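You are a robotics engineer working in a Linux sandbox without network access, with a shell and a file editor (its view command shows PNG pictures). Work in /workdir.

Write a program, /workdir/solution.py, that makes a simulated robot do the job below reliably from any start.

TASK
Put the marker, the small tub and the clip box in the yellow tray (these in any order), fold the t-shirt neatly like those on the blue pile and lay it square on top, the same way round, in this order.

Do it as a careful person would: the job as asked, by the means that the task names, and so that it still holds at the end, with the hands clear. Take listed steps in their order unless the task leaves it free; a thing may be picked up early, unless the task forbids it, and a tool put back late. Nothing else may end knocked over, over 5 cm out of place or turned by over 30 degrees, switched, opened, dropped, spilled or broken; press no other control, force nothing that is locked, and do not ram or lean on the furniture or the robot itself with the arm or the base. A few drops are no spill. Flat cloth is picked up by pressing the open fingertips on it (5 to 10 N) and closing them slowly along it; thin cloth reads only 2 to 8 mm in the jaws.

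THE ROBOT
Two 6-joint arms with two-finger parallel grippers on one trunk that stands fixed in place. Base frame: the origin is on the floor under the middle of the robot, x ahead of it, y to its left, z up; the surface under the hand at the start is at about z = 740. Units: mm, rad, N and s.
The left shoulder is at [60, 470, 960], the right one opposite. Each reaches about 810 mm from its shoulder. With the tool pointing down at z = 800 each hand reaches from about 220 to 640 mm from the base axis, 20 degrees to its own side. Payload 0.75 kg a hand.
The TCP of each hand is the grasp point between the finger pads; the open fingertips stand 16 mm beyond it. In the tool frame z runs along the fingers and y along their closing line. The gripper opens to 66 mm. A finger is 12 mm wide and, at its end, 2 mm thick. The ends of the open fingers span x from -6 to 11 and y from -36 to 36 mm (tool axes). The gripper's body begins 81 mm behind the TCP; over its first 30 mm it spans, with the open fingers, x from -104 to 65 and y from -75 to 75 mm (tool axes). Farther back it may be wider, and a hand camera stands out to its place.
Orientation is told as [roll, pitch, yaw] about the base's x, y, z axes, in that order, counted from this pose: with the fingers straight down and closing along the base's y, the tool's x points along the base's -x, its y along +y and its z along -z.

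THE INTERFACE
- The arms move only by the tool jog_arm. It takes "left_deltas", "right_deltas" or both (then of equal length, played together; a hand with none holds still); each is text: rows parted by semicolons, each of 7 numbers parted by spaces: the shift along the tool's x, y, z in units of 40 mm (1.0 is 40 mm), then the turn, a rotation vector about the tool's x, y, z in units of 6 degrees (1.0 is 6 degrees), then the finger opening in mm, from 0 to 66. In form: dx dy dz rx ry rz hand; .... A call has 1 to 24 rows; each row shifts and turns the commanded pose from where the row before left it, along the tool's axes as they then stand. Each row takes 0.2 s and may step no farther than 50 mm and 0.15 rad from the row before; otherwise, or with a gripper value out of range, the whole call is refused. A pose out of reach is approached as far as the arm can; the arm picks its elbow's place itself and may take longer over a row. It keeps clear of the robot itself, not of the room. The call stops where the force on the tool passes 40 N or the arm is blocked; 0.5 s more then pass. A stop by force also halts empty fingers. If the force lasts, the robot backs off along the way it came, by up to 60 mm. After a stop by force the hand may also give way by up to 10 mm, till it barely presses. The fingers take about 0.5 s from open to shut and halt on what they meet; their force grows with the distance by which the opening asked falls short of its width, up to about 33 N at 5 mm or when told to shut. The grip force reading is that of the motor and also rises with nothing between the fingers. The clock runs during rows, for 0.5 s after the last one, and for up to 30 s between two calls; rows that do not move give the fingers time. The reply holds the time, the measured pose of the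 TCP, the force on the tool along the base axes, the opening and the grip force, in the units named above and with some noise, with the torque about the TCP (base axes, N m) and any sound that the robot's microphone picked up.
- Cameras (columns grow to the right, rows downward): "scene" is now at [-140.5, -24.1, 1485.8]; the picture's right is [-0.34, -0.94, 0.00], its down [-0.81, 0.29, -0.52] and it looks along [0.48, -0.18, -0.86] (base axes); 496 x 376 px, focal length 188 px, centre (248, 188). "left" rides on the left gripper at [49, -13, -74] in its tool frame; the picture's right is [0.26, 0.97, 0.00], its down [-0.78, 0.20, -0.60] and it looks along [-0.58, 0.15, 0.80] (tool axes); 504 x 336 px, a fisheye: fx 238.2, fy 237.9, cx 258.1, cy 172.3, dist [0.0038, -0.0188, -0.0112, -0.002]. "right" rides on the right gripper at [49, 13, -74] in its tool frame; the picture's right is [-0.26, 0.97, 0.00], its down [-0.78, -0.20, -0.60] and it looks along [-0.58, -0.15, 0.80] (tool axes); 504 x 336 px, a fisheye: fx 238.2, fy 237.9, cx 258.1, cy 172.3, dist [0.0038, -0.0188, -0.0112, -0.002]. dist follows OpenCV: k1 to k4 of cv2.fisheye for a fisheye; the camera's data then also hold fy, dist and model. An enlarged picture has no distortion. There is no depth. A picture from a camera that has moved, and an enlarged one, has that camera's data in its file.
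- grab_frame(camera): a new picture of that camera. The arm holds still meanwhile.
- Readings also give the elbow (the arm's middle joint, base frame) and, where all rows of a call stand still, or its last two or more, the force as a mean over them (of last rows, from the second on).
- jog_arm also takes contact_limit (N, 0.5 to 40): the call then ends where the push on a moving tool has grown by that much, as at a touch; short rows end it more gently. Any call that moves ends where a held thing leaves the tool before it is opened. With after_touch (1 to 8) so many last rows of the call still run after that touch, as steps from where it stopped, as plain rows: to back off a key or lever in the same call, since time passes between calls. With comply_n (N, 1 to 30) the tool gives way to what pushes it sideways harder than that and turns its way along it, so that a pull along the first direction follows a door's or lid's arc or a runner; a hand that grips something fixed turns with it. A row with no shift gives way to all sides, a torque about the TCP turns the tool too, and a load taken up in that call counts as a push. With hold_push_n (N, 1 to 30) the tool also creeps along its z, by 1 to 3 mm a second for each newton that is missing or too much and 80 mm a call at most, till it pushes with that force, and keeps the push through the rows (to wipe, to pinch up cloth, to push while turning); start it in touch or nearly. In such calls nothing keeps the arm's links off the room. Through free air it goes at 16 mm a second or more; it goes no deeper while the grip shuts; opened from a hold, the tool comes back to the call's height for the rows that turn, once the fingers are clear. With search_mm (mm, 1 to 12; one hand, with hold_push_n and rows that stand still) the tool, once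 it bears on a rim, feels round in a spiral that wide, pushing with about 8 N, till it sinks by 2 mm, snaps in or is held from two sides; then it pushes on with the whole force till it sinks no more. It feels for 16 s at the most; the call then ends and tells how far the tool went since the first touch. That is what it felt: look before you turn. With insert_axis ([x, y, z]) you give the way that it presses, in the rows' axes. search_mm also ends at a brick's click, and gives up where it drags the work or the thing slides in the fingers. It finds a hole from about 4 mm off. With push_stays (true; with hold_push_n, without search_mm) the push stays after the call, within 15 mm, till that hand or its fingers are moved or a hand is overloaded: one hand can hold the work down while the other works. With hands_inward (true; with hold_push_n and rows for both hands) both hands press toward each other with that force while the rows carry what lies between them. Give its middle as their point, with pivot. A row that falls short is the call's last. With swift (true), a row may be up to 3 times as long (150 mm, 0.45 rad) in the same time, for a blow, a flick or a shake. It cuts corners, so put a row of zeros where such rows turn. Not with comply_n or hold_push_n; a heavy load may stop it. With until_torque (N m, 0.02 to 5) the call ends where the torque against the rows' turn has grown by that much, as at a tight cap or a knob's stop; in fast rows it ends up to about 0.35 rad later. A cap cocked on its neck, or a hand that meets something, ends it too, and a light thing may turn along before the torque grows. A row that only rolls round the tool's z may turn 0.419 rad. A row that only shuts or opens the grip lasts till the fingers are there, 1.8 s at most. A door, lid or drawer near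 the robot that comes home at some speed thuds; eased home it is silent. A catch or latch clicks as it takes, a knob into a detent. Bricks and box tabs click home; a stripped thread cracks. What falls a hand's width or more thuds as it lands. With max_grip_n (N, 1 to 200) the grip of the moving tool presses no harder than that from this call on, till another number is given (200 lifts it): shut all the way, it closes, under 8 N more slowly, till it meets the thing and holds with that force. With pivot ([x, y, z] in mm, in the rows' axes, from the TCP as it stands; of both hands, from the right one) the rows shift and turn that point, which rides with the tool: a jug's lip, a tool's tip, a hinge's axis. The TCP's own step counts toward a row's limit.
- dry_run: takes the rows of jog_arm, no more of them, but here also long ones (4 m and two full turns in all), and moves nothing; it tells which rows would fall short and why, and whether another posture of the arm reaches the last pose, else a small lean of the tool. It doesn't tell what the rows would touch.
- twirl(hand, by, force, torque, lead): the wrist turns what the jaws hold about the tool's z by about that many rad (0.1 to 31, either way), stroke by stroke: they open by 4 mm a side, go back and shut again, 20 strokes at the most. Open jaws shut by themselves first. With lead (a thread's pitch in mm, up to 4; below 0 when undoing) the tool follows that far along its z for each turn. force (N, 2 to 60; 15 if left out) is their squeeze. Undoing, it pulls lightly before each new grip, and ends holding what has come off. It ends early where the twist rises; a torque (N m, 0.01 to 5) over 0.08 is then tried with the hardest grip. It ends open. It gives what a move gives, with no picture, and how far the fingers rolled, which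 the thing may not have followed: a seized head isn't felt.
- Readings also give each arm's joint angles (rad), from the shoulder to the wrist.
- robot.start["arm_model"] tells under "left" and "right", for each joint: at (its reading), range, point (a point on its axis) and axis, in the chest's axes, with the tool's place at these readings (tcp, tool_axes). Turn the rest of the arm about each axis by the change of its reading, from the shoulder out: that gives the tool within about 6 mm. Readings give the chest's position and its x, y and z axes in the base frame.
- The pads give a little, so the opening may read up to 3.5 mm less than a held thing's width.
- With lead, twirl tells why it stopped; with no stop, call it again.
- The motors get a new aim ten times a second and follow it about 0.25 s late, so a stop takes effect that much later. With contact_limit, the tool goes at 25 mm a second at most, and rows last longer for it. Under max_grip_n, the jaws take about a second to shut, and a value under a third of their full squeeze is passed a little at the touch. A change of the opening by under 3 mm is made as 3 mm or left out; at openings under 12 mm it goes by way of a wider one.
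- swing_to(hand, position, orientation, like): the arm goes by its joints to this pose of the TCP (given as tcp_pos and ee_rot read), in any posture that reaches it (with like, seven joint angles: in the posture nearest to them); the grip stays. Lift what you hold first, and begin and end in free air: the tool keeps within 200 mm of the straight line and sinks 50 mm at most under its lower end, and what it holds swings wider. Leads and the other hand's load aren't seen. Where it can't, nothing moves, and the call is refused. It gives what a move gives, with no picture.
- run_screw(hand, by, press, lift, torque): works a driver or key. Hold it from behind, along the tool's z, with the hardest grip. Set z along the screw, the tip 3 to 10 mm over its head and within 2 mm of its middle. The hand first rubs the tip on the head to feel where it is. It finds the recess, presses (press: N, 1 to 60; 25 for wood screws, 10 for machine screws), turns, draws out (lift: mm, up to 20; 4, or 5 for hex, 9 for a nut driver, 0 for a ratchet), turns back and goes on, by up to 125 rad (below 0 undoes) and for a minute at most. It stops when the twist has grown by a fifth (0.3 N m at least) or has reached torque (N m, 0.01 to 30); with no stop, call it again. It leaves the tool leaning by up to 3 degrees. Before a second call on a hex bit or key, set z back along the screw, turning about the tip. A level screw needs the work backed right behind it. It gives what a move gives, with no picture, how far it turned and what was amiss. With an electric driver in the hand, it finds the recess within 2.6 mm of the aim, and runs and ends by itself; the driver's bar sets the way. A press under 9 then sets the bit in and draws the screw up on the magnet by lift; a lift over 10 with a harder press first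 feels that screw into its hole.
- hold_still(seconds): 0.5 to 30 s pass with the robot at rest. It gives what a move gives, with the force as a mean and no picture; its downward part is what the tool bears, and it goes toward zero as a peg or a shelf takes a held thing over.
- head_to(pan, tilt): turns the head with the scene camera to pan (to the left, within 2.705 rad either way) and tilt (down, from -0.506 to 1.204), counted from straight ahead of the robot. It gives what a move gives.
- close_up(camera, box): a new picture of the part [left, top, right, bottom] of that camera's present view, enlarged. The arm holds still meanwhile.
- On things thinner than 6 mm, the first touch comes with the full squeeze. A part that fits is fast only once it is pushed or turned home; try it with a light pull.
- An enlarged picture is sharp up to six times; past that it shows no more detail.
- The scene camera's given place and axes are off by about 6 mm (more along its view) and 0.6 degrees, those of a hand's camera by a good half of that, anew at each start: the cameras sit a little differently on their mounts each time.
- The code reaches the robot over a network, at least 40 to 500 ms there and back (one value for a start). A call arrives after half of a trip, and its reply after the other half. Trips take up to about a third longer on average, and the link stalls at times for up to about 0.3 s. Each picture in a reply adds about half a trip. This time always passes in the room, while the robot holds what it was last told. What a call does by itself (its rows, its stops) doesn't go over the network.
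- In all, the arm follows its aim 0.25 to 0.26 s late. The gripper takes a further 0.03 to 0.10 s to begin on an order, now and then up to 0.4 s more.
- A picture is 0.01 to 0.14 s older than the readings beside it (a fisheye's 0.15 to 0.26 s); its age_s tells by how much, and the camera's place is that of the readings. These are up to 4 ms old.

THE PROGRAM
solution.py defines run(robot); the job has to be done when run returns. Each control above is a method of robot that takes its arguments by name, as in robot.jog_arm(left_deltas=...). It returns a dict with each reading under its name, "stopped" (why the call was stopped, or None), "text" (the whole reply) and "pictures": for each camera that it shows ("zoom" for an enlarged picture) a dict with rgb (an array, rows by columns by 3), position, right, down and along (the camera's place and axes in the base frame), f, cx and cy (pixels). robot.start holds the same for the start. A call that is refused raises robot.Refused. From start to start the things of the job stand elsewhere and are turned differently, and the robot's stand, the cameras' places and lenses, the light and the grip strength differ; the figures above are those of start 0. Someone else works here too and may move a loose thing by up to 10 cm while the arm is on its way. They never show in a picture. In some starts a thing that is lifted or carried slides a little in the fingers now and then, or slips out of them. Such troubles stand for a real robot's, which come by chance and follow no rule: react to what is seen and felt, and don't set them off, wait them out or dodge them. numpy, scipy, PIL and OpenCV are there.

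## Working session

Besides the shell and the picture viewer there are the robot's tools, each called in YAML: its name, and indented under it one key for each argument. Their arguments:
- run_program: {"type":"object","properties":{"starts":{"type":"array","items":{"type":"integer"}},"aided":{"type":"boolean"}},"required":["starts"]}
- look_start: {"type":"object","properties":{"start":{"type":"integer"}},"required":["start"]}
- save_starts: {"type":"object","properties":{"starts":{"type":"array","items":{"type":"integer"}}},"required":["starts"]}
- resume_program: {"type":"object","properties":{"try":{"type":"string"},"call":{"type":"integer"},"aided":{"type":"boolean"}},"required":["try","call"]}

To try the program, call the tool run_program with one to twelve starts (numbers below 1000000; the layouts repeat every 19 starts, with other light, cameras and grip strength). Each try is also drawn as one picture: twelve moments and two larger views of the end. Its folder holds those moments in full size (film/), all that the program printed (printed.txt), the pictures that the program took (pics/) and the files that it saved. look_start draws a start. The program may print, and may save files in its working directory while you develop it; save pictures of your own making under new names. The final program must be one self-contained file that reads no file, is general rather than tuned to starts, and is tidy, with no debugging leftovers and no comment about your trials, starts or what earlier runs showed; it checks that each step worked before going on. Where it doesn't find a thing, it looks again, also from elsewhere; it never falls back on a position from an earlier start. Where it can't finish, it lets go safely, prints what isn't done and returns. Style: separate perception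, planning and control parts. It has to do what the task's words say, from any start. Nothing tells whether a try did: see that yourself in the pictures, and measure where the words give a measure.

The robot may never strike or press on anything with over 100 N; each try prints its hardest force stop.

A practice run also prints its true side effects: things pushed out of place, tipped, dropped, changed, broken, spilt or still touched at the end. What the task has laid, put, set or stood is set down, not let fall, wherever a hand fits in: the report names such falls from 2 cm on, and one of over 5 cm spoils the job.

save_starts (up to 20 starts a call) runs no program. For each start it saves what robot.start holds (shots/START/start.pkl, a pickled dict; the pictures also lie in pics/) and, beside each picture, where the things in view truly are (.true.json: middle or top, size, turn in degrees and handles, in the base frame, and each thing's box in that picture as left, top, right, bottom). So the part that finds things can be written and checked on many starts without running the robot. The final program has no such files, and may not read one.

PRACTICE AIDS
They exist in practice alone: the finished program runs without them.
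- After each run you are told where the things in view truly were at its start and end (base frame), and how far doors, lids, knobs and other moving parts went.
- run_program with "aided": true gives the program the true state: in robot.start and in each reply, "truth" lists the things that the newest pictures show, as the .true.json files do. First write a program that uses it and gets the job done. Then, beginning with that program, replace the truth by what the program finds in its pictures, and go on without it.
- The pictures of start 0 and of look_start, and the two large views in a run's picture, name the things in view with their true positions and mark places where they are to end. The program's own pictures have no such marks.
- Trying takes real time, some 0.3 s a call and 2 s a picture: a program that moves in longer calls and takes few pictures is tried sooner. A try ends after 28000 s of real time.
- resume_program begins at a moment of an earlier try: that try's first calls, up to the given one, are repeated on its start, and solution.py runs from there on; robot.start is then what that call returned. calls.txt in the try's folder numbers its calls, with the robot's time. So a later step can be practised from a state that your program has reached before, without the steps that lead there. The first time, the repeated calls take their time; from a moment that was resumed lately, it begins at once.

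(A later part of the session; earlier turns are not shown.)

```bash
cd /workdir; cat p/a_base.py p/d_ctl.py
```

```text
"""Puts three small things in a tray, folds a t-shirt and lays it on the pile.

Units are mm and degrees, in the base frame.  A hand's place is that of its fingertips.
"""
from contextlib import suppress
from dataclasses import dataclass, replace

import cv2
import numpy as np
from scipy import ndimage
from scipy.optimize import least_squares
from scipy.spatial.transform import Rotation

LEFT, RIGHT = HANDS = ('left', 'right')
SIDE = {LEFT: 1, RIGHT: -1}
TABLE = 740.0
TABLE_FRONT, TABLE_BACK, TABLE_LEFT, TABLE_RIGHT = 240.0, 930.0, 545.0, -1000.0

UPPER_ARM, FOREARM, WRIST_TO_TCP, TCP_TO_TIP = 305.9, 300.0, 200.0, 16.0
UPPER_ARM_BEND = 0.1974
SHOULDER = {hand: np.array([60.0, 470.0 * SIDE[hand], 960.0]) for hand in HANDS}
TOOL_DOWN = np.diag([-1.0, 1.0, -1.0])
OPEN = 66.0


class Failure(Exception):
    """A step did not work."""


class Mishap(Failure):
    """The shirt did not behave; beginning anew with it may help."""


# ---------------------------------------------------------------- geometry

def vec(*values):
    return np.array(values, float)


def at(xy, height=0.0):
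    """The point that lies height above the table at xy."""
    return vec(xy[0], xy[1], TABLE + height)


def norm(v):
    return np.linalg.norm(v, axis=-1)


def unit(v):
    return v / (norm(v) + 1e-9)


def limited(v, most):
    return v * min(1.0, most / (norm(v) + 1e-9))


def heading(v):
    return np.degrees(np.arctan2(v[1], v[0]))


def toward(angle):
    return vec(np.cos(np.radians(angle)), np.sin(np.radians(angle)))


def wrap(angle, period=360.0):
    return (angle + period / 2) % period - period / 2


def spin(rotvec):
    """The matrix of a rotation vector given in degrees."""
    return Rotation.from_rotvec(np.radians(rotvec)).as_matrix()


def spin_of(matrix):
    return np.degrees(Rotation.from_matrix(matrix).as_rotvec())


def main_axis(points):
    """The middle of the points, the heading along which they spread most, and their length that way."""
    middle = points.mean(0)
    way = np.linalg.eigh(np.cov(points.T))[1][:, 1]
    return middle, heading(way), np.ptp(points @ way)


class Frame:
    """Places on a flat thing: v runs against its heading (down a shirt, from the collar), u across it to the left."""

    def __init__(self, origin, angle):
        self.origin, self.angle = np.asarray(origin, float), angle
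        self.axes = np.array([toward(angle + 90), -toward(angle)])

    def place(self, uv):
        return self.origin + np.asarray(uv, float) @ self.axes

    def local(self, xy):
        return (np.asarray(xy, float)[..., :2] - self.origin) @ self.axes.T

    def moved(self, uv, turn=0.0):
        return Frame(self.place(uv), self.angle + turn)

    def near(self, other, distance, turn, period=360.0):
        return norm(self.origin - other.origin) < distance and abs(wrap(self.angle - other.angle, period)) < turn


def azimuth(hand, point):
    return heading(np.asarray(point)[:2] - SHOULDER[hand][:2])


def arm_angles(hand, wrist):
    """Distance of the wrist from the shoulder, the shoulder's angle and the forearm's direction."""
    offset = wrist - SHOULDER[hand]
    radius, distance = norm(offset[..., :2]), norm(offset)
    span = np.clip(distance, 20.0, UPPER_ARM + FOREARM - 0.1)
    slope = np.arctan2(radius, offset[..., 2])
    at_shoulder = np.arccos((UPPER_ARM ** 2 + span ** 2 - FOREARM ** 2) / (2 * UPPER_ARM * span))
    at_wrist = np.arccos((FOREARM ** 2 + span ** 2 - UPPER_ARM ** 2) / (2 * FOREARM * span))
    level = np.sin(slope + at_wrist) / np.maximum(radius, 1.0)
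    forearm = np.stack([offset[..., 0] * level, offset[..., 1] * level, np.cos(slope + at_wrist)], -1)
    return distance, slope - at_shoulder - UPPER_ARM_BEND, forearm


def joint_axes(hand, tcp, axes):
    """Direction and a point of each of the six joint axes, from the shoulder out."""
    wrist = tcp - WRIST_TO_TCP * axes[:, 2]
    forearm = arm_angles(hand, wrist)[2]
    across = vec(*toward(azimuth(hand, wrist) + 90), 0)
    return [(vec(0, 0, 1), SHOULDER[hand]), (across, SHOULDER[hand]), (across, wrist - FOREARM * forearm),
            (forearm, wrist), (unit(np.cross(forearm, axes[:, 2])), wrist), (axes[:, 2], wrist)]


def arm_error(joints, error):
    """The motion (matrix, shift) from the read to the true tool, for six joint offsets and a shift."""
    matrix, shift = np.eye(3), error[6:9].copy()
    for turn, (_, point) in zip(spin([axis * offset for (axis, _), offset in zip(joints, error)]), joints):
        shift += matrix @ (point - turn @ point)
        matrix = matrix @ turn
    return matrix, shift



# ---------------------------------------------------------------- control: the body

class Arm:
    """What one hand aims at, and the command that was last sent for it."""

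    def __init__(self, hand):
        self.hand = hand
        self.tip, self.axes, self.yaw, self.tilt = None, None, 0.0, UPRIGHT
        self.opening = OPEN
        self.sent = None
        self.trim = (np.zeros(3), np.eye(3))


class Body:
    """Moves the hands to true places and takes pictures with true cameras."""

    ROW_TIME = 0.2
    HEAD = (-0.15, 0.85)

    def __init__(self, robot):
        self.robot, self.state = robot, robot.start
        self.calibration = Calibration()
        self.arms = {hand: Arm(hand) for hand in HANDS}
        self.scene = None
        for hand in HANDS:
            self.adopt(hand)

    # readings

    def reading(self, hand):
        axes = Rotation.from_euler('xyz', self.state[hand + '_ee_rot']).as_matrix() @ TOOL_DOWN
        return vec(*self.state[hand + '_tcp_pos']), axes

    def pose(self, hand):
        """The true fingertips and tool axes."""
        tcp, axes = self.reading(hand)
        matrix, shift = self.calibration.tool_error(hand, tcp, axes)
        return matrix @ (tcp + TCP_TO_TIP * axes[:, 2]) + shift, matrix @ axes

    def tip(self, hand):
        return self.pose(hand)[0]

    def width(self, hand):
        return self.state[hand + '_gripper_width']

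    # pictures

    def look(self, centre, radius):
        """An enlarged scene picture of the table round centre."""
        if self.scene is None:
            self.state = self.robot.head_to(pan=self.HEAD[0], tilt=self.HEAD[1])
            self.scene = Camera(self.robot.grab_frame(camera='scene')['pictures']['scene'])
        point = centre if len(centre) == 3 else at(centre)
        size = vec(*self.scene.rgb.shape[1::-1])
        half = np.minimum(self.scene.focal[0] * radius / self.scene.local(point)[2] * size / size[0], size / 2)
        middle = np.clip(self.scene.project(point), half, size - half)
        reply = self.robot.close_up(camera='scene', box=[int(v) for v in (*(middle - half), *(middle + half))])
        return Camera(reply['pictures']['zoom']).remounted(self.calibration.scene)

    def survey(self):
        return [self.look((560, y), 380) for y in (300, -100, -480, -780)]

    def look_from(self, hand):
        camera = Camera(self.robot.grab_frame(camera=hand)['pictures'][hand]).remounted(self.calibration.mount[hand])
        return camera.carried(*self.calibration.tool_error(hand, *self.reading(hand)))

    # motion

    def command(self, hand, tip, axes):
        """The pose to send, so that the soft arm comes to rest with its fingertips at tip."""
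        tcp = tip - TCP_TO_TIP * axes[:, 2]
        matrix, shift = self.calibration.tool_error(hand, tcp, axes)
        sag = 0.02 * max(norm(tcp[:2] - SHOULDER[hand][:2]) - 280, 0)
        trim = self.arms[hand].trim
        return matrix.T @ (tcp - shift) + vec(0, 0, sag) + trim[0], trim[1] @ matrix.T @ axes

    def adopt(self, hand, turned=True):
        """Takes the place where the hand has got to as its aim and its command."""
        arm = self.arms[hand]
        tcp, axes = self.reading(hand)
        arm.tip, true_axes = self.pose(hand)
        arm.sent = (tcp, axes if turned else arm.sent[1])
        arm.trim = (np.zeros(3), np.eye(3) if turned else arm.trim[1])
        if turned:
            arm.axes, (arm.yaw, arm.tilt) = true_axes, yaw_and_tilt(true_axes, arm.yaw)

    def send(self, rows, **options):
        """rows: for each hand a list of (tcp, axes, opening).  Tells whether all of them ran."""
        short = set()
        for first in range(0, len(next(iter(rows.values()))), 24):
            texts, turning = {}, {}
            for hand, track in rows.items():
                arm, lines = self.arms[hand], []
                turning[hand] = norm(spin_of(arm.sent[1].T @ track[first:first + 24][-1][1])) > 2
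                for tcp, axes, opening in track[first:first + 24]:
                    step = arm.sent[1].T @ (tcp - arm.sent[0]) / 40, spin_of(arm.sent[1].T @ axes) / 6
                    lines.append(' '.join(f'{v:.5f}' for v in (*step[0], *step[1], opening)))
                    arm.sent, arm.opening = (tcp, axes), opening
                texts[hand + '_deltas'] = ';'.join(lines)
            self.state = self.robot.jog_arm(**texts, **options)
            if self.state['stopped']:
                for hand in rows:
                    self.adopt(hand, turning[hand] or 'measured' in self.state['stopped'])
                return False
            short |= {hand for hand in rows if f'{hand} hand out of reach' in self.state['text']}
        if 'hold_push_n' not in options:
            self.resync(short)
        return True

    def move(self, paths, speed=240.0, opening=None, exact=False, **options):
        """paths: for each hand equally many way points (tip, yaw, tilt); yaw and tilt may be left out.
        Unless they are exact, the hands lean as the reach needs it."""
        swift = speed > 245 and not options
        longest, widest = (145.0, 25.0) if swift else (48.0, 8.3)
        rows = {hand: [] for hand in paths}
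        for points in zip(*paths.values()):
            last = {hand: rows[hand][-1] if rows[hand] else self.arms[hand].sent for hand in paths}
            legs = {hand: self.leg(hand, last[hand], exact, *point) for hand, point in zip(paths, points)}
            count = int(np.ceil(max(leg[0] for leg in legs.values()) / (speed * self.ROW_TIME) + 1e-6))
            while True:
                tracks = {hand: [leg[1](k / count) for k in range(1, count + 1)] for hand, leg in legs.items()}
                excess = 0.0
                for hand, track in tracks.items():
                    poses = [last[hand]] + track
                    for a, b in zip(poses, poses[1:]):
                        excess = max(excess, norm(b[0] - a[0]) / longest, norm(spin_of(a[1].T @ b[1])) / widest)
                if excess <= 1:
                    break
                if count > 200:
                    raise Failure('no smooth path for the hands')
                count = int(np.ceil(count * excess))
            for hand, track in tracks.items():
                rows[hand] += [(*pose, self.arms[hand].opening if opening is None else opening) for pose in track]
        return self.send(rows, **(dict(swift=True) if swift else options))

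    def leg(self, hand, last, exact, tip, yaw=None, tilt=None):
        """Makes the way point the hand's aim; gives the way's length and the command along it."""
        arm = self.arms[hand]
        start = vec(*arm.tip, arm.yaw, *arm.tilt)
        end = vec(*tip, arm.yaw if yaw is None else yaw, *(arm.tilt if tilt is None else tilt))

        def pose(aim):
            return aim[:3], tool_axes(aim[3], aim[4:]) if exact else tool_pose(hand, aim[:3], aim[3], aim[4:])

        def along(part):
            tcp, axes = self.command(hand, *pose(start + (end - start) * part))
            return tcp + leftover[0] * (1 - part), spin(leftover[1] * (1 - part)) @ axes

        first = self.command(hand, *pose(start))
        leftover = last[0] - first[0], spin_of(last[1] @ first[1].T)
        (arm.tip, arm.axes), arm.yaw, arm.tilt = pose(end), end[3], end[4:]
        return norm(end[:3] - start[:3]), along

    def shift(self, hands, by, **options):
        return self.move({hand: [(self.arms[hand].tip + by,)] for hand in hands}, **options)

    def settle(self, hands, within=3.0, tries=2):
        """Trims the commands until the hands stand where they aim."""
        for _ in range(tries):
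            off = []
            for hand in hands:
                arm = self.arms[hand]
                tip, axes = self.pose(hand)
                turn = spin_of(arm.axes @ axes.T)
                if norm(arm.tip - tip) > within or norm(turn) > 0.5 * within:
                    arm.trim = (limited(arm.trim[0] + arm.tip - tip, 30),
                                spin(limited(spin_of(spin(turn) @ arm.trim[1]), 4)))
                    off.append(hand)
            if not off:
                return
            self.shift(off, np.zeros(3))

    def resync(self, hands, posture=None):
        """Sends the pose anew as a whole, since pressing or falling short leaves the robot's own command unknown."""
        for hand in hands:
            tcp, axes = self.arms[hand].sent
            orientation = Rotation.from_matrix(axes @ TOOL_DOWN).as_euler('xyz')
            try:
                self.state = self.robot.swing_to(hand=hand, position=tcp.tolist(), orientation=orientation.tolist(),
                                                 like=posture or self.state[hand + '_joint angles'])
            except self.robot.Refused:
                self.adopt(hand)

    def swing(self, hand, tip, yaw):
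        """Goes by the joints, into the posture with the elbow up and the forearm unrolled."""
        arm = self.arms[hand]
        arm.tip, arm.yaw, arm.tilt, arm.trim = tip, yaw, UPRIGHT, (np.zeros(3), np.eye(3))
        arm.axes = tool_pose(hand, tip, yaw)
        arm.sent = self.command(hand, tip, arm.axes)
        self.resync([hand], [float(-SIDE[hand] * np.radians(azimuth(hand, tip))), 0.0, 0.0, 1.4, 0.0, 1.6, 0.0])

    def fingers(self, hands, openings, **options):
        """Rows that stand still, one for each opening."""
        done = self.send({hand: [(*self.arms[hand].sent, float(w)) for w in openings] for hand in hands}, **options)
        if done and 'hold_push_n' in options:
            for hand in hands:
                self.adopt(hand, turned=False)
        return done

    def down(self, hands):
        """Straight down, in the tools' axes."""
        return unit(sum(self.arms[hand].axes.T @ vec(0, 0, -1) for hand in hands)).tolist()

    # hands out of the way, calibration

    def park(self, aside=()):
        """Takes the hands out of the camera's way; those named go beside the trunk."""
        rests = {hand: (vec(130, 720 * SIDE[hand], 1070), 50 * SIDE[hand]) if hand in aside
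                 else (vec(340, 480 * SIDE[hand], 980), 0) for hand in HANDS}
        away = {hand: [(*rest, UPRIGHT)] for hand, rest in rests.items() if norm(self.tip(hand) - rest[0]) > 40}
        if away:
            self.move(away, speed=600)
        for hand in away:
            if norm(self.tip(hand) - rests[hand][0]) > 60:
                self.swing(hand, *rests[hand])

    def calibrate(self):
        """Looks at the table with all three cameras; the stands are (x, y, z, yaw, lean) of the left hand."""
        stands = [(350, 400, 985, 0, 0), (550, 300, 985, 50, 0), (550, 300, 985, -70, 0), (570, 170, 985, -35, 25),
                  (330, 150, 985, -30, 0), (450, 300, 940, 0, -20), (650, 400, 965, 0, 20)]
        for hand in HANDS:
            self.swing(hand, vec(130, 720 * SIDE[hand], 1070), 50 * SIDE[hand])
        views, shots = self.survey(), []
        for lower in (0, 40):
            for x, y, z, yaw, lean in stands:
                tips = {hand: vec(x, y * SIDE[hand], z - lower) for hand in HANDS}
                self.move({hand: [(tip, yaw * SIDE[hand], lean * toward(azimuth(hand, tip)))] for hand, tip in tips.items()}, speed=400)
                self.fingers(HANDS, [OPEN] * 2)
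                shots += [(hand, *self.reading(hand), self.look_from(hand)) for hand in HANDS]
            if self.calibration.solve(views, shots):
                return self.park()
        raise Failure('the cameras do not agree on where the table is')
```

```bash
cd /workdir; cat p/e_steps.py
```

```text
# ---------------------------------------------------------------- control: the tray and the small things

class Tidying:
    """Fills the tray, and slides it out of the shirt's way and back."""

    def __init__(self, body):
        self.body = body
        self.home = None

    def find(self, kind, near=(520, 180), radius=450):
        """Looks with the scene camera, then with the hands out of its way, then with the left hand's camera."""
        body = self.body
        frame = locate(kind, body.look(near, radius))
        if frame:
            return frame
        body.shift([LEFT], vec(0, 0, max(TABLE + 150 - body.tip(LEFT)[2], 0)))
        body.park(aside=[LEFT])
        for xy in ((480, 200), (700, 380), (650, -50)):
            frame = frame or locate(kind, body.look(xy, 400))
        for xy in ((420, 250), (600, 300), (600, 100), (420, 50)):
            if not frame:
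                body.move({LEFT: [(at(xy, 260), -30, UPRIGHT)]}, speed=400)
                frame = locate(kind, body.look_from(LEFT))
        if not frame:
            raise Failure(f'the {kind.name} is not to be seen')
        return frame

    def hover(self, item, frame, others):
        """Follows the thing from above until it has lain still for two looks; gives the grasp."""
        body, still = self.body, 0
        grasp = plan_grasp(item, frame, others)
        body.move({LEFT: [grasp.above(160)]}, speed=500, opening=item.opening)
        for _ in range(12):
            body.move({LEFT: [grasp.above(80)]})
            body.settle([LEFT], within=4)
            seen = locate(item.kind, body.look_from(LEFT)) or self.find(item.kind)
            still = still + 1 if seen.near(frame, 4 if still else 10, 180 if item.kind is TUB else 8, 180) else 0
            if not still:
                grasp = plan_grasp(item, seen, others)
            else:
                grasp = replace(grasp, xy=grasp.xy + seen.origin - frame.origin)
            frame = seen
            if still == 2:
                return grasp
        raise Failure(f'the {item.kind.name} does not lie still')

    def holds(self, item):
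        return abs(self.body.width(LEFT) - item.width) < 7

    def put_in(self, item, frame, others):
        """One try; whether it worked shows at the next look."""
        body = self.body
        grasp = self.hover(item, frame, others)
        if body.move({LEFT: [grasp.above(55), grasp.above(item.height)]}, speed=100):
            body.fingers([LEFT], [0], max_grip_n=15)
        height = body.tip(LEFT)[2] - TABLE
        if self.holds(item) and body.move({LEFT: [grasp.above(height + 80)]}, speed=150):
            goal = grasp
            with suppress(Failure):
                goal = plan_set_down(item, grasp, self.find(TRAY))
            if self.holds(item) and body.move({LEFT: [goal.above(height + 75)]}, speed=200) and self.holds(item):
                body.move({LEFT: [goal.above(height + 40)]})
                body.settle([LEFT])
                body.move({LEFT: [goal.above(height + TRAY_FLOOR - 2)]}, speed=60)
        self.release()

    def release(self):
        body = self.body
        body.fingers([LEFT], [min(body.width(LEFT) + 14, OPEN)] * 2)
        arm = body.arms[LEFT]
        body.move({LEFT: [(arm.tip - 25 * arm.axes[:, 2],), (at(arm.tip - 25 * arm.axes[:, 2], 140),)]})
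        body.park()

    def fill(self):
        for rounds_left in range(7, -1, -1):
            camera = self.body.look((520, 180), 450)
            places = {kind: locate(kind, camera) or self.find(kind) for kind in (TRAY, TUB, BOX, MARKER)}
            outside = [item for item in ITEMS if not lies_in(places[TRAY], item.kind, places[item.kind])]
            if not outside:
                return
            if rounds_left:
                frame = places.pop(outside[0].kind)
                self.put_in(outside[0], frame, places.items())
        raise Failure(f'the {outside[0].kind.name} could not be put in the tray')

    def slide(self, goal):
        """Takes the tray by its left wall and slides it to the goal."""
        body = self.body
        for tries_left in range(4, -1, -1):
            tray = self.find(TRAY, self.find(TRAY).origin, 250)
            if tray.near(goal, 12, 5, 180):
                return
            if not tries_left:
                raise Failure('the tray does not go to its place')
            yaw = wrap(tray.angle - 45, 180) + 45
            handle = Frame(tray.origin, yaw).place(TRAY_HANDLE)
            body.move({LEFT: [(at(handle, 130), yaw, UPRIGHT)]}, speed=400, opening=30)
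            body.move({LEFT: [(at(handle, 60),)]})
            body.settle([LEFT])
            if body.move({LEFT: [(at(handle, 12),)]}, speed=100):
                body.fingers([LEFT], [0], max_grip_n=200)
                if 1 < body.width(LEFT) < 7:
                    body.move({LEFT: [(at(goal.place(TRAY_HANDLE), 14), goal.angle)]}, speed=120)
                    body.settle([LEFT], within=5, tries=1)
            self.release()

    def clear_away(self):
        self.home = self.find(TRAY)
        self.slide(TRAY_ASIDE)

    def put_back(self):
        if not self.home:
            return
        way = np.linspace(TRAY_ASIDE.origin, self.home.origin, 30)
        if is_blue(TABLE_MAP.view([self.body.look((520, 180), 450)]))[tuple(TABLE_MAP.cell(way).T[::-1].astype(int))].sum() > 2:
            raise Failure('the t-shirt lies in its way')
        self.slide(self.home)


# ---------------------------------------------------------------- control: the pile

class Pile:
    """Keeps track of the pile by the print on top of it, draws it between the hands and pushes it back."""

    def __init__(self, body):
        self.body = body
        self.home = self.frame = None
        self.print_height, self.from_print = PILE_HEIGHT - 5, ((0, PILE_LENGTH / 2), 0.0)

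    def prints(self, cameras):
        return find_prints(TABLE_MAP, TABLE_MAP.view(cameras, TABLE + self.print_height))

    def candidates(self, cameras):
        frames = [frame.moved(*self.from_print) for frame in self.prints(cameras)]
        return [frame for frame in frames if abs(wrap(frame.angle)) < 60]

    def find(self, near=None):
        """The pile's frame, with its origin in the middle."""
        body = self.body
        body.park(aside=[RIGHT] if near is None or near[1] < -400 else [])
        found = [] if near is None else self.candidates([body.look(near, 320)])
        if not found:
            body.park(aside=HANDS)
            found = self.candidates(body.survey())
        if not found:
            raise Failure('the pile is not to be seen')
        self.frame = min(found, key=lambda frame: frame.origin[1])
        self.home = self.home or self.frame
        return self.frame

    def covered_by(self, shirt, height):
        """From now on the pile is known by the print of the shirt that lies on it."""
        self.print_height, self.from_print = height, (shirt.local(self.frame.origin), self.frame.angle - shirt.angle)

    def footprint(self, margin):
        return np.all(abs(self.frame.local(TABLE_MAP.xy)) < vec(PILE_HALF, PILE_LENGTH / 2) + margin, -1)

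    def draw(self, goal, grips):
        """Presses the fingertips on its top at grips (u, v) and moves them."""
        body, hands = self.body, list(grips)
        places = {hand: self.frame.place(grip) for hand, grip in grips.items()}
        yaws = {hand: azimuth(hand, xy) if len(hands) > 1 else 20 for hand, xy in places.items()}
        body.move({hand: [(at(xy, 170), yaws[hand], level_tilt(hand, at(xy, PILE_HEIGHT), yaws[hand])[0])]
                   for hand, xy in places.items()}, speed=500, opening=20 if len(hands) > 1 else OPEN)
        body.move({hand: [(at(xy, PILE_HEIGHT + 26),)] for hand, xy in places.items()})
        body.settle(hands)
        body.move({hand: [(at(xy, PILE_HEIGHT - 1),)] for hand, xy in places.items()}, speed=100)
        body.fingers(hands, [body.arms[hands[0]].opening] * 4, hold_push_n=8, insert_axis=body.down(hands))
        if all(abs(body.tip(hand)[2] - TABLE - PILE_HEIGHT) < 12 for hand in hands):
            body.move({hand: [(at(goal.place(grip), body.arms[hand].tip[2] - TABLE), yaws[hand] + goal.angle - self.frame.angle)]
                       for hand, grip in grips.items()}, speed=120, hold_push_n=8, insert_axis=body.down(hands))
        for hand in hands:
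            body.adopt(hand, turned=False)
        body.shift(hands, vec(0, 0, 120))
        body.resync(hands)

    def fetch(self):
        self.find(self.frame.origin)
        for tries in range(5):
            if self.frame.near(PILE_BETWEEN, *((15, 4) if tries < 2 else (25, 8))):
                return
            if tries < 4:
                within_reach = self.frame.near(PILE_BETWEEN, 70, 45)
                self.draw(PILE_BETWEEN, {LEFT: (90, 110), RIGHT: (-60, -70)} if within_reach else {RIGHT: (106, 45)})
                self.find(PILE_BETWEEN.origin)
        raise Failure('the pile does not come between the hands')

    def push(self, hand, path):
        body = self.body

        def pose(frame, back, height):
            return at(frame.place((back, 0)), height), frame.angle - 90, -28 * frame.axes[0]

        body.move({hand: [pose(path[0], 50, 180)]}, speed=500, opening=OPEN)
        body.move({hand: [pose(path[0], 42, 45)]})
        body.settle([hand], within=4)
        if body.move({hand: [pose(path[0], 40, 10)]}, speed=100):
            body.settle([hand], tries=1)
            body.move({hand: [pose(frame, 2, 10) for frame in path]}, speed=110)
        arm = body.arms[hand]
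        body.move({hand: [(arm.tip + vec(*path[-1].axes[0] * 30, 8),), (arm.tip + vec(*path[-1].axes[0] * 45, 180),)]})

    def put_back(self):
        if not self.home:
            return
        self.find(self.frame.origin)
        for _ in range(6):
            left_of_home = self.home.local(self.frame.origin)[0]
            if left_of_home < 12:
                break
            hand = LEFT if self.frame.origin[1] > -215 else RIGHT
            path, end = plan_push(self.frame, self.home, self.frame.origin[1] + 270 if hand == LEFT else 1000)
            self.push(hand, path)
            self.find(end.origin)
        if not self.frame.near(self.home, 40, 22):
            raise Failure('the pile is not back in its place')


# ---------------------------------------------------------------- control: the shirt

class Folding:
    """Shakes the shirt out, folds it across and lays it on the pile."""

    def __init__(self, body, pile):
        self.body, self.pile = body, pile

    def see(self, height, angle=None):
        """The cloth, and the shirt's frame if it lies face up and smooth with its collar toward about that angle."""
        body = self.body
        body.park()
        rgb = TABLE_MAP.view([body.look((500, y), 420) for y in (-300, 250)], TABLE + height)
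        cloth = Cloth(TABLE_MAP, rgb, self.pile.footprint(25))
        for rough in find_prints(TABLE_MAP, rgb) if angle else []:
            if abs(wrap(rough.angle - angle)) < 35:
                shirt, share = cloth.fit(NECK, Frame(rough.origin, angle + wrap(rough.angle - angle)))
                if share > 0.5:
                    return cloth, shirt
        return cloth, None

    def pinch(self, holds, enough, onward=None, clear=28):
        """Pinches the cloth up at the holds.  A hand that gets less than enough between its fingers tries again,
        by onward farther on.  Gives the holds as they were taken."""
        body, holds, hands = self.body, dict(holds), list(holds)
        opening, push = 56, 10
        body.move({hand: [hold.above(110)] for hand, hold in holds.items()}, speed=500, opening=opening)
        for tries_left in (2, 1, 0):
            body.move({hand: [holds[hand].above(clear)] for hand in hands}, opening=opening)
            body.settle(hands)
            body.move({hand: [holds[hand].above(2)] for hand in hands}, speed=100)
            pressing = dict(hold_push_n=push, insert_axis=body.down(hands))
            for _ in range(3):
                before = {hand: body.tip(hand)[2] for hand in hands}
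                body.fingers(hands, [opening] * 3, **pressing)
                if all(body.state[hand + '_force'][2] > 0.6 * push or before[hand] - body.tip(hand)[2] < 1.5 for hand in hands):
                    break
            body.fingers(hands, [0, 0], max_grip_n=200, **pressing)
            hands = [hand for hand in hands if body.width(hand) < enough[hand]]
            if not hands or not tries_left:
                break
            opening, push = 62, 12
            body.fingers(hands, [opening] * 2)
            body.shift(hands, vec(0, 0, clear), speed=80)
            body.resync(hands)
            for hand in hands:
                holds[hand] = replace(holds[hand], xy=holds[hand].xy + (onward or {}).get(hand, 0))
        body.shift(HANDS, vec(0, 0, LIFT), speed=80)
        body.resync(HANDS)
        self.check_hold()
        return holds

    def check_hold(self):
        if min(self.body.width(hand) for hand in HANDS) < 1.2:
            raise Mishap('the t-shirt is not in both hands')

    def carry(self, paths, speed, exact=True):
        done = self.body.move(paths, speed=speed, exact=exact)
        self.check_hold()
        if not done:
            raise Mishap('the hands were stopped with the t-shirt')

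    def let_go(self, opening, away=(0, 0)):
        body = self.body
        body.fingers(HANDS, [opening] * 2)
        body.move({hand: [(body.arms[hand].tip + vec(*away, 50),), (body.arms[hand].tip + vec(*away, 70) * 2,)] for hand in HANDS},
                  speed=200)

    def put_down(self):
        """Lays whatever the hands still hold on the table."""
        body = self.body
        for hand in HANDS:
            if body.width(hand) < 1.2:
                body.fingers([hand], [40])
                body.shift([hand], vec(0, 0, max(TABLE + 200 - body.tip(hand)[2], 0)))
        holding = [hand for hand in HANDS if body.arms[hand].opening == 0]
        if holding:
            middle = np.mean([body.tip(hand) for hand in holding], 0)
            body.shift(holding, vec(np.clip(middle[0], 450, 520) - middle[0], 0, 0))
            floor = 90 if self.pile.frame and self.pile.frame.origin[1] > -450 else 40
            body.shift(holding, vec(0, 0, TABLE + floor - min(body.tip(hand)[2] for hand in holding)), speed=150)
            body.fingers(holding, [40] * 2)
            body.shift(holding, vec(0, 0, 140))

    def shake_out(self):
        cloth, _ = self.see(4)
        holds = {hand: cloth.outermost_hold(HOLD_DIRECTIONS[hand], 56) for hand in HANDS}
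        holds = self.pinch({hand: level_hold(hand, xy, yaw - 180) for hand, (xy, yaw) in holds.items()},
                           {LEFT: 1.5, RIGHT: 1.5}, clear=35)
        for paths, speed in zip(plan_shaking(holds), (400, 240, 240)):
            self.carry(paths, speed, exact=False)
        self.let_go(40, (-8, 0))
        cloth, shirt = self.see(4, 100)
        if not shirt or np.median(cloth.end(shirt, [(u, 100) for u in (-75, 0, 75)], (0, 1))) < SHIRT_LENGTH - 170:
            raise Mishap('the t-shirt does not lie open')
        return shirt

    def fold_across(self, shirt):
        turn, draw = plan_cross_fold(self.pinch(plan_cross_holds(shirt), {LEFT: 2.8, RIGHT: 2.8}))
        self.carry(turn, 220)
        self.body.fingers(HANDS, [0] * 2)
        self.carry(draw, 170)
        self.let_go(22)
        self.see_folded()

    def see_folded(self):
        """The frame of the cross-folded shirt and its length."""
        cloth, shirt = self.see(12, 180)
        if shirt:
            fold = 200 + np.median(cloth.end(shirt, [(u, 200) for u in range(-100, 101, 25)], (0, 1)))
            if abs(fold - PILE_LENGTH) < 50:
                return shirt, fold
        raise Mishap('the t-shirt is not folded across')

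    def lay_on_pile(self):
        body, pile = self.body, self.pile
        shirt, fold = self.see_folded()
        holds = self.pinch(plan_side_holds(shirt, fold), {LEFT: 2.6, RIGHT: 5.0}, {RIGHT: 18 * shirt.axes[1]})
        turn, lay = plan_laying(shirt, fold, holds, pile.frame)
        self.carry(turn, 200)
        body.fingers(HANDS, [0] * 3)
        self.carry(lay, 155)
        self.let_go(22, 10 * pile.frame.axes[0])
        body.park()
        height = PILE_HEIGHT + 20
        rgb = TABLE_MAP.view([body.look(at(pile.frame.origin, height), 320)], TABLE + height)
        for laid in find_prints(TABLE_MAP, rgb):
            pile.covered_by(laid, height)
            if pile.frame.near(laid.moved((0, PILE_LENGTH / 2)), 30, 10):
                return
        raise Failure('the t-shirt does not lie square on the pile')

    def run(self):
        for tries_left in (2, 1, 0):
            try:
                self.fold_across(self.shake_out())
                break
            except Mishap:
                if not tries_left:
                    raise
                self.put_down()
        self.pile.fetch()
        self.lay_on_pile()


# ---------------------------------------------------------------- control: the job

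def run(robot):
    body = Body(robot)
    tidying, pile = Tidying(body), Pile(body)
    folding = Folding(body, pile)

    def attempt(what, *steps):
        try:
            for step in steps:
                step()
            return True
        except (Failure, robot.Refused) as trouble:
            print(f'Not done: {what} ({trouble}).')
            with suppress(Failure, robot.Refused):
                folding.put_down()
                body.park()
            return False

    if attempt('the three things are not all in the tray, and the t-shirt is not folded', body.calibrate, tidying.fill):
        attempt('the t-shirt is not folded neatly on the pile', pile.find, tidying.clear_away, folding.run)
        attempt('the pile is not where it stood', pile.put_back)
        attempt('the filled tray is not where it stood', tidying.put_back, tidying.fill)
```

```bash
cd /workdir; cat p/c_plan.py p/c2_shirt.py
```

```text
# ---------------------------------------------------------------- planning: tool poses

WRIST_REACH = 592.0
UPRIGHT = np.zeros(2)
LEANS = np.arange(-60.0, 130.0, 0.25)


def tool_axes(yaw, tilt):
    """tilt is the direction in which the fingers point away from straight down, as long as the angle."""
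    return spin(vec(tilt[1], -tilt[0], 0)) @ spin(vec(0, 0, yaw)) @ TOOL_DOWN


def yaw_and_tilt(axes, near):
    """The reverse of tool_axes, with the yaw that is nearest to the given one."""
    fingers = axes[:, 2]
    tilt = unit(fingers[:2]) * heading((-fingers[2], norm(fingers[:2])))
    return near - spin_of(tool_axes(near, tilt).T @ axes)[2], tilt


def steepest_tilt(tip):
    """The most that a hand may lean without its body touching the table."""
    return 45 + 0.5 * max(tip[2] - TABLE - 20, 0)


def strain(hand, tip, tilts):
    """For each tilt, by how much the pose is beyond the arm, how straight the wrist is and how stretched the arm."""
    angles = np.radians(norm(tilts)) + 1e-9
    fingers = np.c_[np.radians(tilts) * (np.sin(angles) / angles)[:, None], -np.cos(angles)]
    distance, shoulder, forearm = arm_angles(hand, tip - (WRIST_TO_TCP + TCP_TO_TIP) * fingers)
    outward = toward(azimuth(hand, tip))
    bend = np.subtract(*(np.arctan2(v[:, :2] @ outward, -v[:, 2]) for v in (forearm, fingers)))
    beyond = (np.maximum(distance - WRIST_REACH, 0) + 200 * np.maximum(shoulder - 1.17, 0)
              + 100 * np.maximum(bend - 2.0, 0) + 10 * np.maximum(norm(tilts) - steepest_tilt(tip), 0))
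    return beyond, 20 * np.maximum(0.6 - bend, 0), 20 * np.maximum(shoulder - 1.07, 0)


def nearest_tilt(hand, tip, wanted, way):
    """The tilt that the arm allows, changed from the wanted one along way, and by how much even that is beyond it."""
    tilts = wanted + np.outer(LEANS, way)
    beyond, straight, stretched = strain(hand, tip, tilts)
    best = np.argmin(beyond + straight + stretched * max(1 - norm(wanted) / 15, 0) + 0.1 * abs(LEANS))
    return tilts[best], beyond[best]


def tool_pose(hand, tip, yaw, tilt=UPRIGHT):
    """Tool axes for the fingertips at tip, leaning outward as far as the reach needs it."""
    return tool_axes(yaw, nearest_tilt(hand, tip, tilt, toward(azimuth(hand, tip)))[0])


def level_tilt(hand, tip, yaw, lean=0.0):
    """A tilt about the closing line, which keeps both fingertips level, and by how much it is beyond the arm."""
    way = toward(yaw) * (1 if toward(yaw) @ toward(azimuth(hand, tip)) > 0 else -1)
    return nearest_tilt(hand, tip, lean * way, way)


@dataclass(frozen=True)
class Hold:
    """Where and how a hand pinches cloth."""
    xy: np.ndarray
    yaw: float
    tilt: np.ndarray

    def above(self, height):
        return at(self.xy, height), self.yaw, self.tilt


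def level_hold(hand, xy, yaw, lean=0.0):
    """The hold with level fingertips whose yaw and outward lean are nearest to the wanted ones."""
    tip = at(xy + 8 * toward(azimuth(hand, xy)))
    for turn in sorted(range(-60, 61, 5), key=abs):
        if level_tilt(hand, tip, yaw + turn, lean)[1] < 0.5:
            return Hold(xy, yaw + turn, level_tilt(hand, at(xy), yaw + turn, lean)[0])
    raise Failure('a place on the cloth is out of reach')


def overreach(hand, tip, poses):
    """For each of several tool axes, by how much it is beyond the arm's reach and joints, or too flat for the table."""
    def angle(a, b):
        return np.degrees(np.arccos(np.clip(np.sum(a * b, -1) / (norm(a) * norm(b) + 1e-9), -1, 1)))

    fingers = poses[:, :, 2]
    wrist = tip - (WRIST_TO_TCP + TCP_TO_TIP) * fingers
    distance, shoulder, forearm = arm_angles(hand, wrist)
    hinge, bend = np.cross(forearm, fingers), angle(forearm, fingers)
    excesses = (distance - WRIST_REACH, 200 * (shoulder - 1.15), angle(hinge, np.cross((0, 0, 1), wrist - SHOULDER[hand])) - 95,
                25 - bend, bend - 118, angle(hinge, poses[:, :, 1]) - 160, angle(fingers, vec(0, 0, -1)) - steepest_tilt(tip))
    return np.maximum(excesses, 0).sum(0)


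def steady_path(hand, hold, ridge, tips, turns):
    """Way points through the tips for a hand that holds one end of a ridge of cloth, which is turned about the vertical.
    Where the arm needs it the hand rolls about the ridge; it pitches as little as it can, as that kinks the cloth."""
    roll, pitch = (grid.ravel() for grid in np.meshgrid(np.arange(-100.0, 101, 5), np.arange(-60.0, 61, 5)))
    stands = spin(np.outer(roll, ridge)) @ spin(np.outer(pitch, np.cross(ridge, (0, 0, 1)))) @ tool_axes(hold.yaw, hold.tilt)
    change = 2 * (np.subtract.outer(roll, roll) ** 2 + np.subtract.outer(pitch, pitch) ** 2)
    awkward = 0.1 * roll ** 2 + np.where(pitch > 0, 0.3, 1.0) * pitch ** 2
    total, sources = change[np.argmin(awkward)], []
    for tip, turn in zip(tips, turns):
        ways = total + change
        sources.append(ways.argmin(1))
        total = ways.min(1) + awkward + 300 * overreach(hand, tip, spin(vec(0, 0, turn)) @ stands)
    path, best = [], np.argmin(total)
    for tip, turn, source in zip(tips[::-1], turns[::-1], sources[::-1]):
        path.append((tip, *yaw_and_tilt(spin(vec(0, 0, turn)) @ stands[best], hold.yaw + turn)))
        best = source[best]
    return path[::-1]


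# ---------------------------------------------------------------- planning: the shirt and the pile
#
# The shirt is shaken out by a sleeve and a corner of its hem.  Lifted by a line across its middle and drawn over
# the table's edge, it comes to lie with its lower half underneath.  Lifted once more, by a line along one side,
# it is laid on the pile to and fro, which puts both sides and sleeves underneath.  Both hands are needed for
# that, so the pile is drawn between them and pushed back afterwards.

HOLD_DIRECTIONS = {LEFT: 134.0, RIGHT: 188.0}
CROSS_HOLDS = {LEFT: vec(-180, 364), RIGHT: vec(190, 356)}
SIDE_LINES = {LEFT: 138.0, RIGHT: 126.0}
HEM_MARGIN, FOLD_MARGIN = 25.0, 32.0
PILE_BETWEEN = Frame((428, -135), -14)
LIFT = 55.0


def carrying(holds, *legs, stretch=1.0):
    """For each leg, the way points of the hands that hold a ridge of cloth.  A leg is a list of stations:
    the place of the middle between the holds, how far the cloth has been turned, and the height."""
    middle = np.mean([hold.xy for hold in holds.values()], 0)
    stations, ends = [vec(*middle, 0, LIFT)], [0]
    for leg in legs:
        for xy, turn, height in leg:
            way = vec(*xy, turn, height) - stations[-1]
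            count = int(np.ceil((norm(way[[0, 1, 3]]) + 2.5 * abs(way[2])) / 60))
            stations += list(stations[-1] + np.outer(np.arange(1, count + 1) / count, way))
        ends.append(len(stations) - 1)
    paths = {}
    for hand, hold in holds.items():
        offset = vec(*(hold.xy - middle), 0)
        tips = [at((x, y), height) + spin(vec(0, 0, turn)) @ offset * stretch for x, y, turn, height in stations[1:]]
        paths[hand] = steady_path(hand, hold, unit(offset), tips, [station[2] for station in stations[1:]])
    return [{hand: path[first:last] for hand, path in paths.items()} for first, last in zip(ends, ends[1:])]


def plan_shaking(holds):
    """Lifts the shirt clear of the table, lowers it behind the table's front edge and draws it over that."""
    def spread(*stations):
        return {hand: [(at((x, y + SIDE[hand] * 262), height), 0, UPRIGHT) for x, y, height in stations] for hand in HANDS}

    lift = spread((480, -80, 680))
    lift[LEFT].insert(0, (at(holds[LEFT].xy + (10, 45), 210), holds[LEFT].yaw))
    lift[RIGHT].insert(0, (at(holds[RIGHT].xy + (15, 0), 210), 0))
    lower = spread((300, 70, 560), (205, 70, 540), (215, 70, 260), (300, 70, 100))
    draw = {LEFT: [(at((715, 326), 100), 0), (at((728, 326), 35), 0)],
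            RIGHT: [(at((663, -187), 70), 0), (at((687, -187), 20), 0)]}
    return lift, lower, draw


def plan_cross_holds(shirt):
    """Where the open shirt is taken across its middle, well clear of the table's front edge."""
    holds = {}
    for hand, (u, v) in CROSS_HOLDS.items():
        xy = shirt.place((u, v))
        xy = xy + shirt.axes[0] * max(TABLE_FRONT + 32 - xy[0], 0) / shirt.axes[0, 0]
        holds[hand] = level_hold(hand, xy, shirt.angle - 90)
    return holds


def plan_cross_fold(holds):
    """Turns the hanging shirt to face the robot, lowers it behind the table's front edge and draws it over that."""
    span = holds[LEFT].xy - holds[RIGHT].xy
    turn, y = 90 - heading(span), 48 + norm(span) / 2
    return carrying(holds, [(holds[RIGHT].xy + span / 2 + (15, 0), 0, 200), ((440, 100), turn - 55, 440), ((330, y), turn - 5, 450),
                            ((240, y), turn, 440)],
                    [((x, y), turn, height) for x, height in ((215, 400), (215, 270), (300, 140), (510, 80), (568, 28))])


def plan_side_holds(shirt, fold):
    """Where the side of the cross-folded shirt is taken: near the fold, and just within the hidden hem.
    The right hand leans like the left one, to make room for it."""
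    level = max(np.clip(2 * fold - SHIRT_LENGTH + HEM_MARGIN, 80, 150), 292 - shirt.place((SIDE_LINES[RIGHT], 0))[0])
    return {LEFT: level_hold(LEFT, shirt.place((SIDE_LINES[LEFT], fold - FOLD_MARGIN)), shirt.angle - 360),
            RIGHT: level_hold(RIGHT, shirt.place((SIDE_LINES[RIGHT], level)), shirt.angle - 172, 18)}


def plan_laying(shirt, fold, holds, pile):
    """Turns the hanging shirt the pile's way round, draws its lower end onto the pile and lays the rest back over that."""
    middle = np.mean([hold.xy for hold in holds.values()], 0)
    level, turn = shirt.local(middle)[1] - fold / 2 - 16, (pile.angle - shirt.angle) % 360

    def over_pile(*places):
        return [(pile.place((u, level)), turn, PILE_HEIGHT + height) for u, height in places]

    return carrying(holds, [(middle + (0, 30), 10, 250), ((430, 100), 50, 430), ((380, 40), 100, 445), ((400, 20), 140, 445)]
                    + over_pile((110, 400)),
                    over_pile((-50, 330), (-185, 305), (-165, 245), (-135, 180), (-70, 130), (15, 85), (90, 52), (121, 32)),
                    stretch=1.02)


def plan_push(pile, home, longest):
    """One stroke of two fingertips against the pile's left side: their way points, and where the pile should end.
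    They hold only within some degrees of square, so the pile is steered by where along its side they push."""
    grip_angle, gyration = 14.0, 160.0
    way = home.origin - pile.origin
    bearing = heading(way) + 90
    if norm(way) > 270:
        length, turn = min(norm(way) - 170, longest), bearing - pile.angle
    else:
        length, turn = norm(way), np.clip(home.angle - pile.angle, *(2 * (bearing - pile.angle + vec(-1, 1) * grip_angle)))
    turn = np.clip(turn, -0.2 * length, 0.2 * length)
    drift = np.radians(np.clip(bearing - pile.angle - turn / 2, -grip_angle, grip_angle))
    contact = vec(PILE_HALF, np.clip(PILE_HALF * np.tan(drift) + gyration ** 2 * np.radians(turn) / length, -130, 130))
    poses, count = [pile], 6
    for _ in range(count):
        step = Frame(poses[-1].origin, poses[-1].angle + turn / count / 2).place(-length / count * vec(np.cos(drift), np.sin(drift)))
        poses.append(Frame(step, poses[-1].angle + turn / count))
    return [pose.moved(contact) for pose in poses], poses[-1]
```

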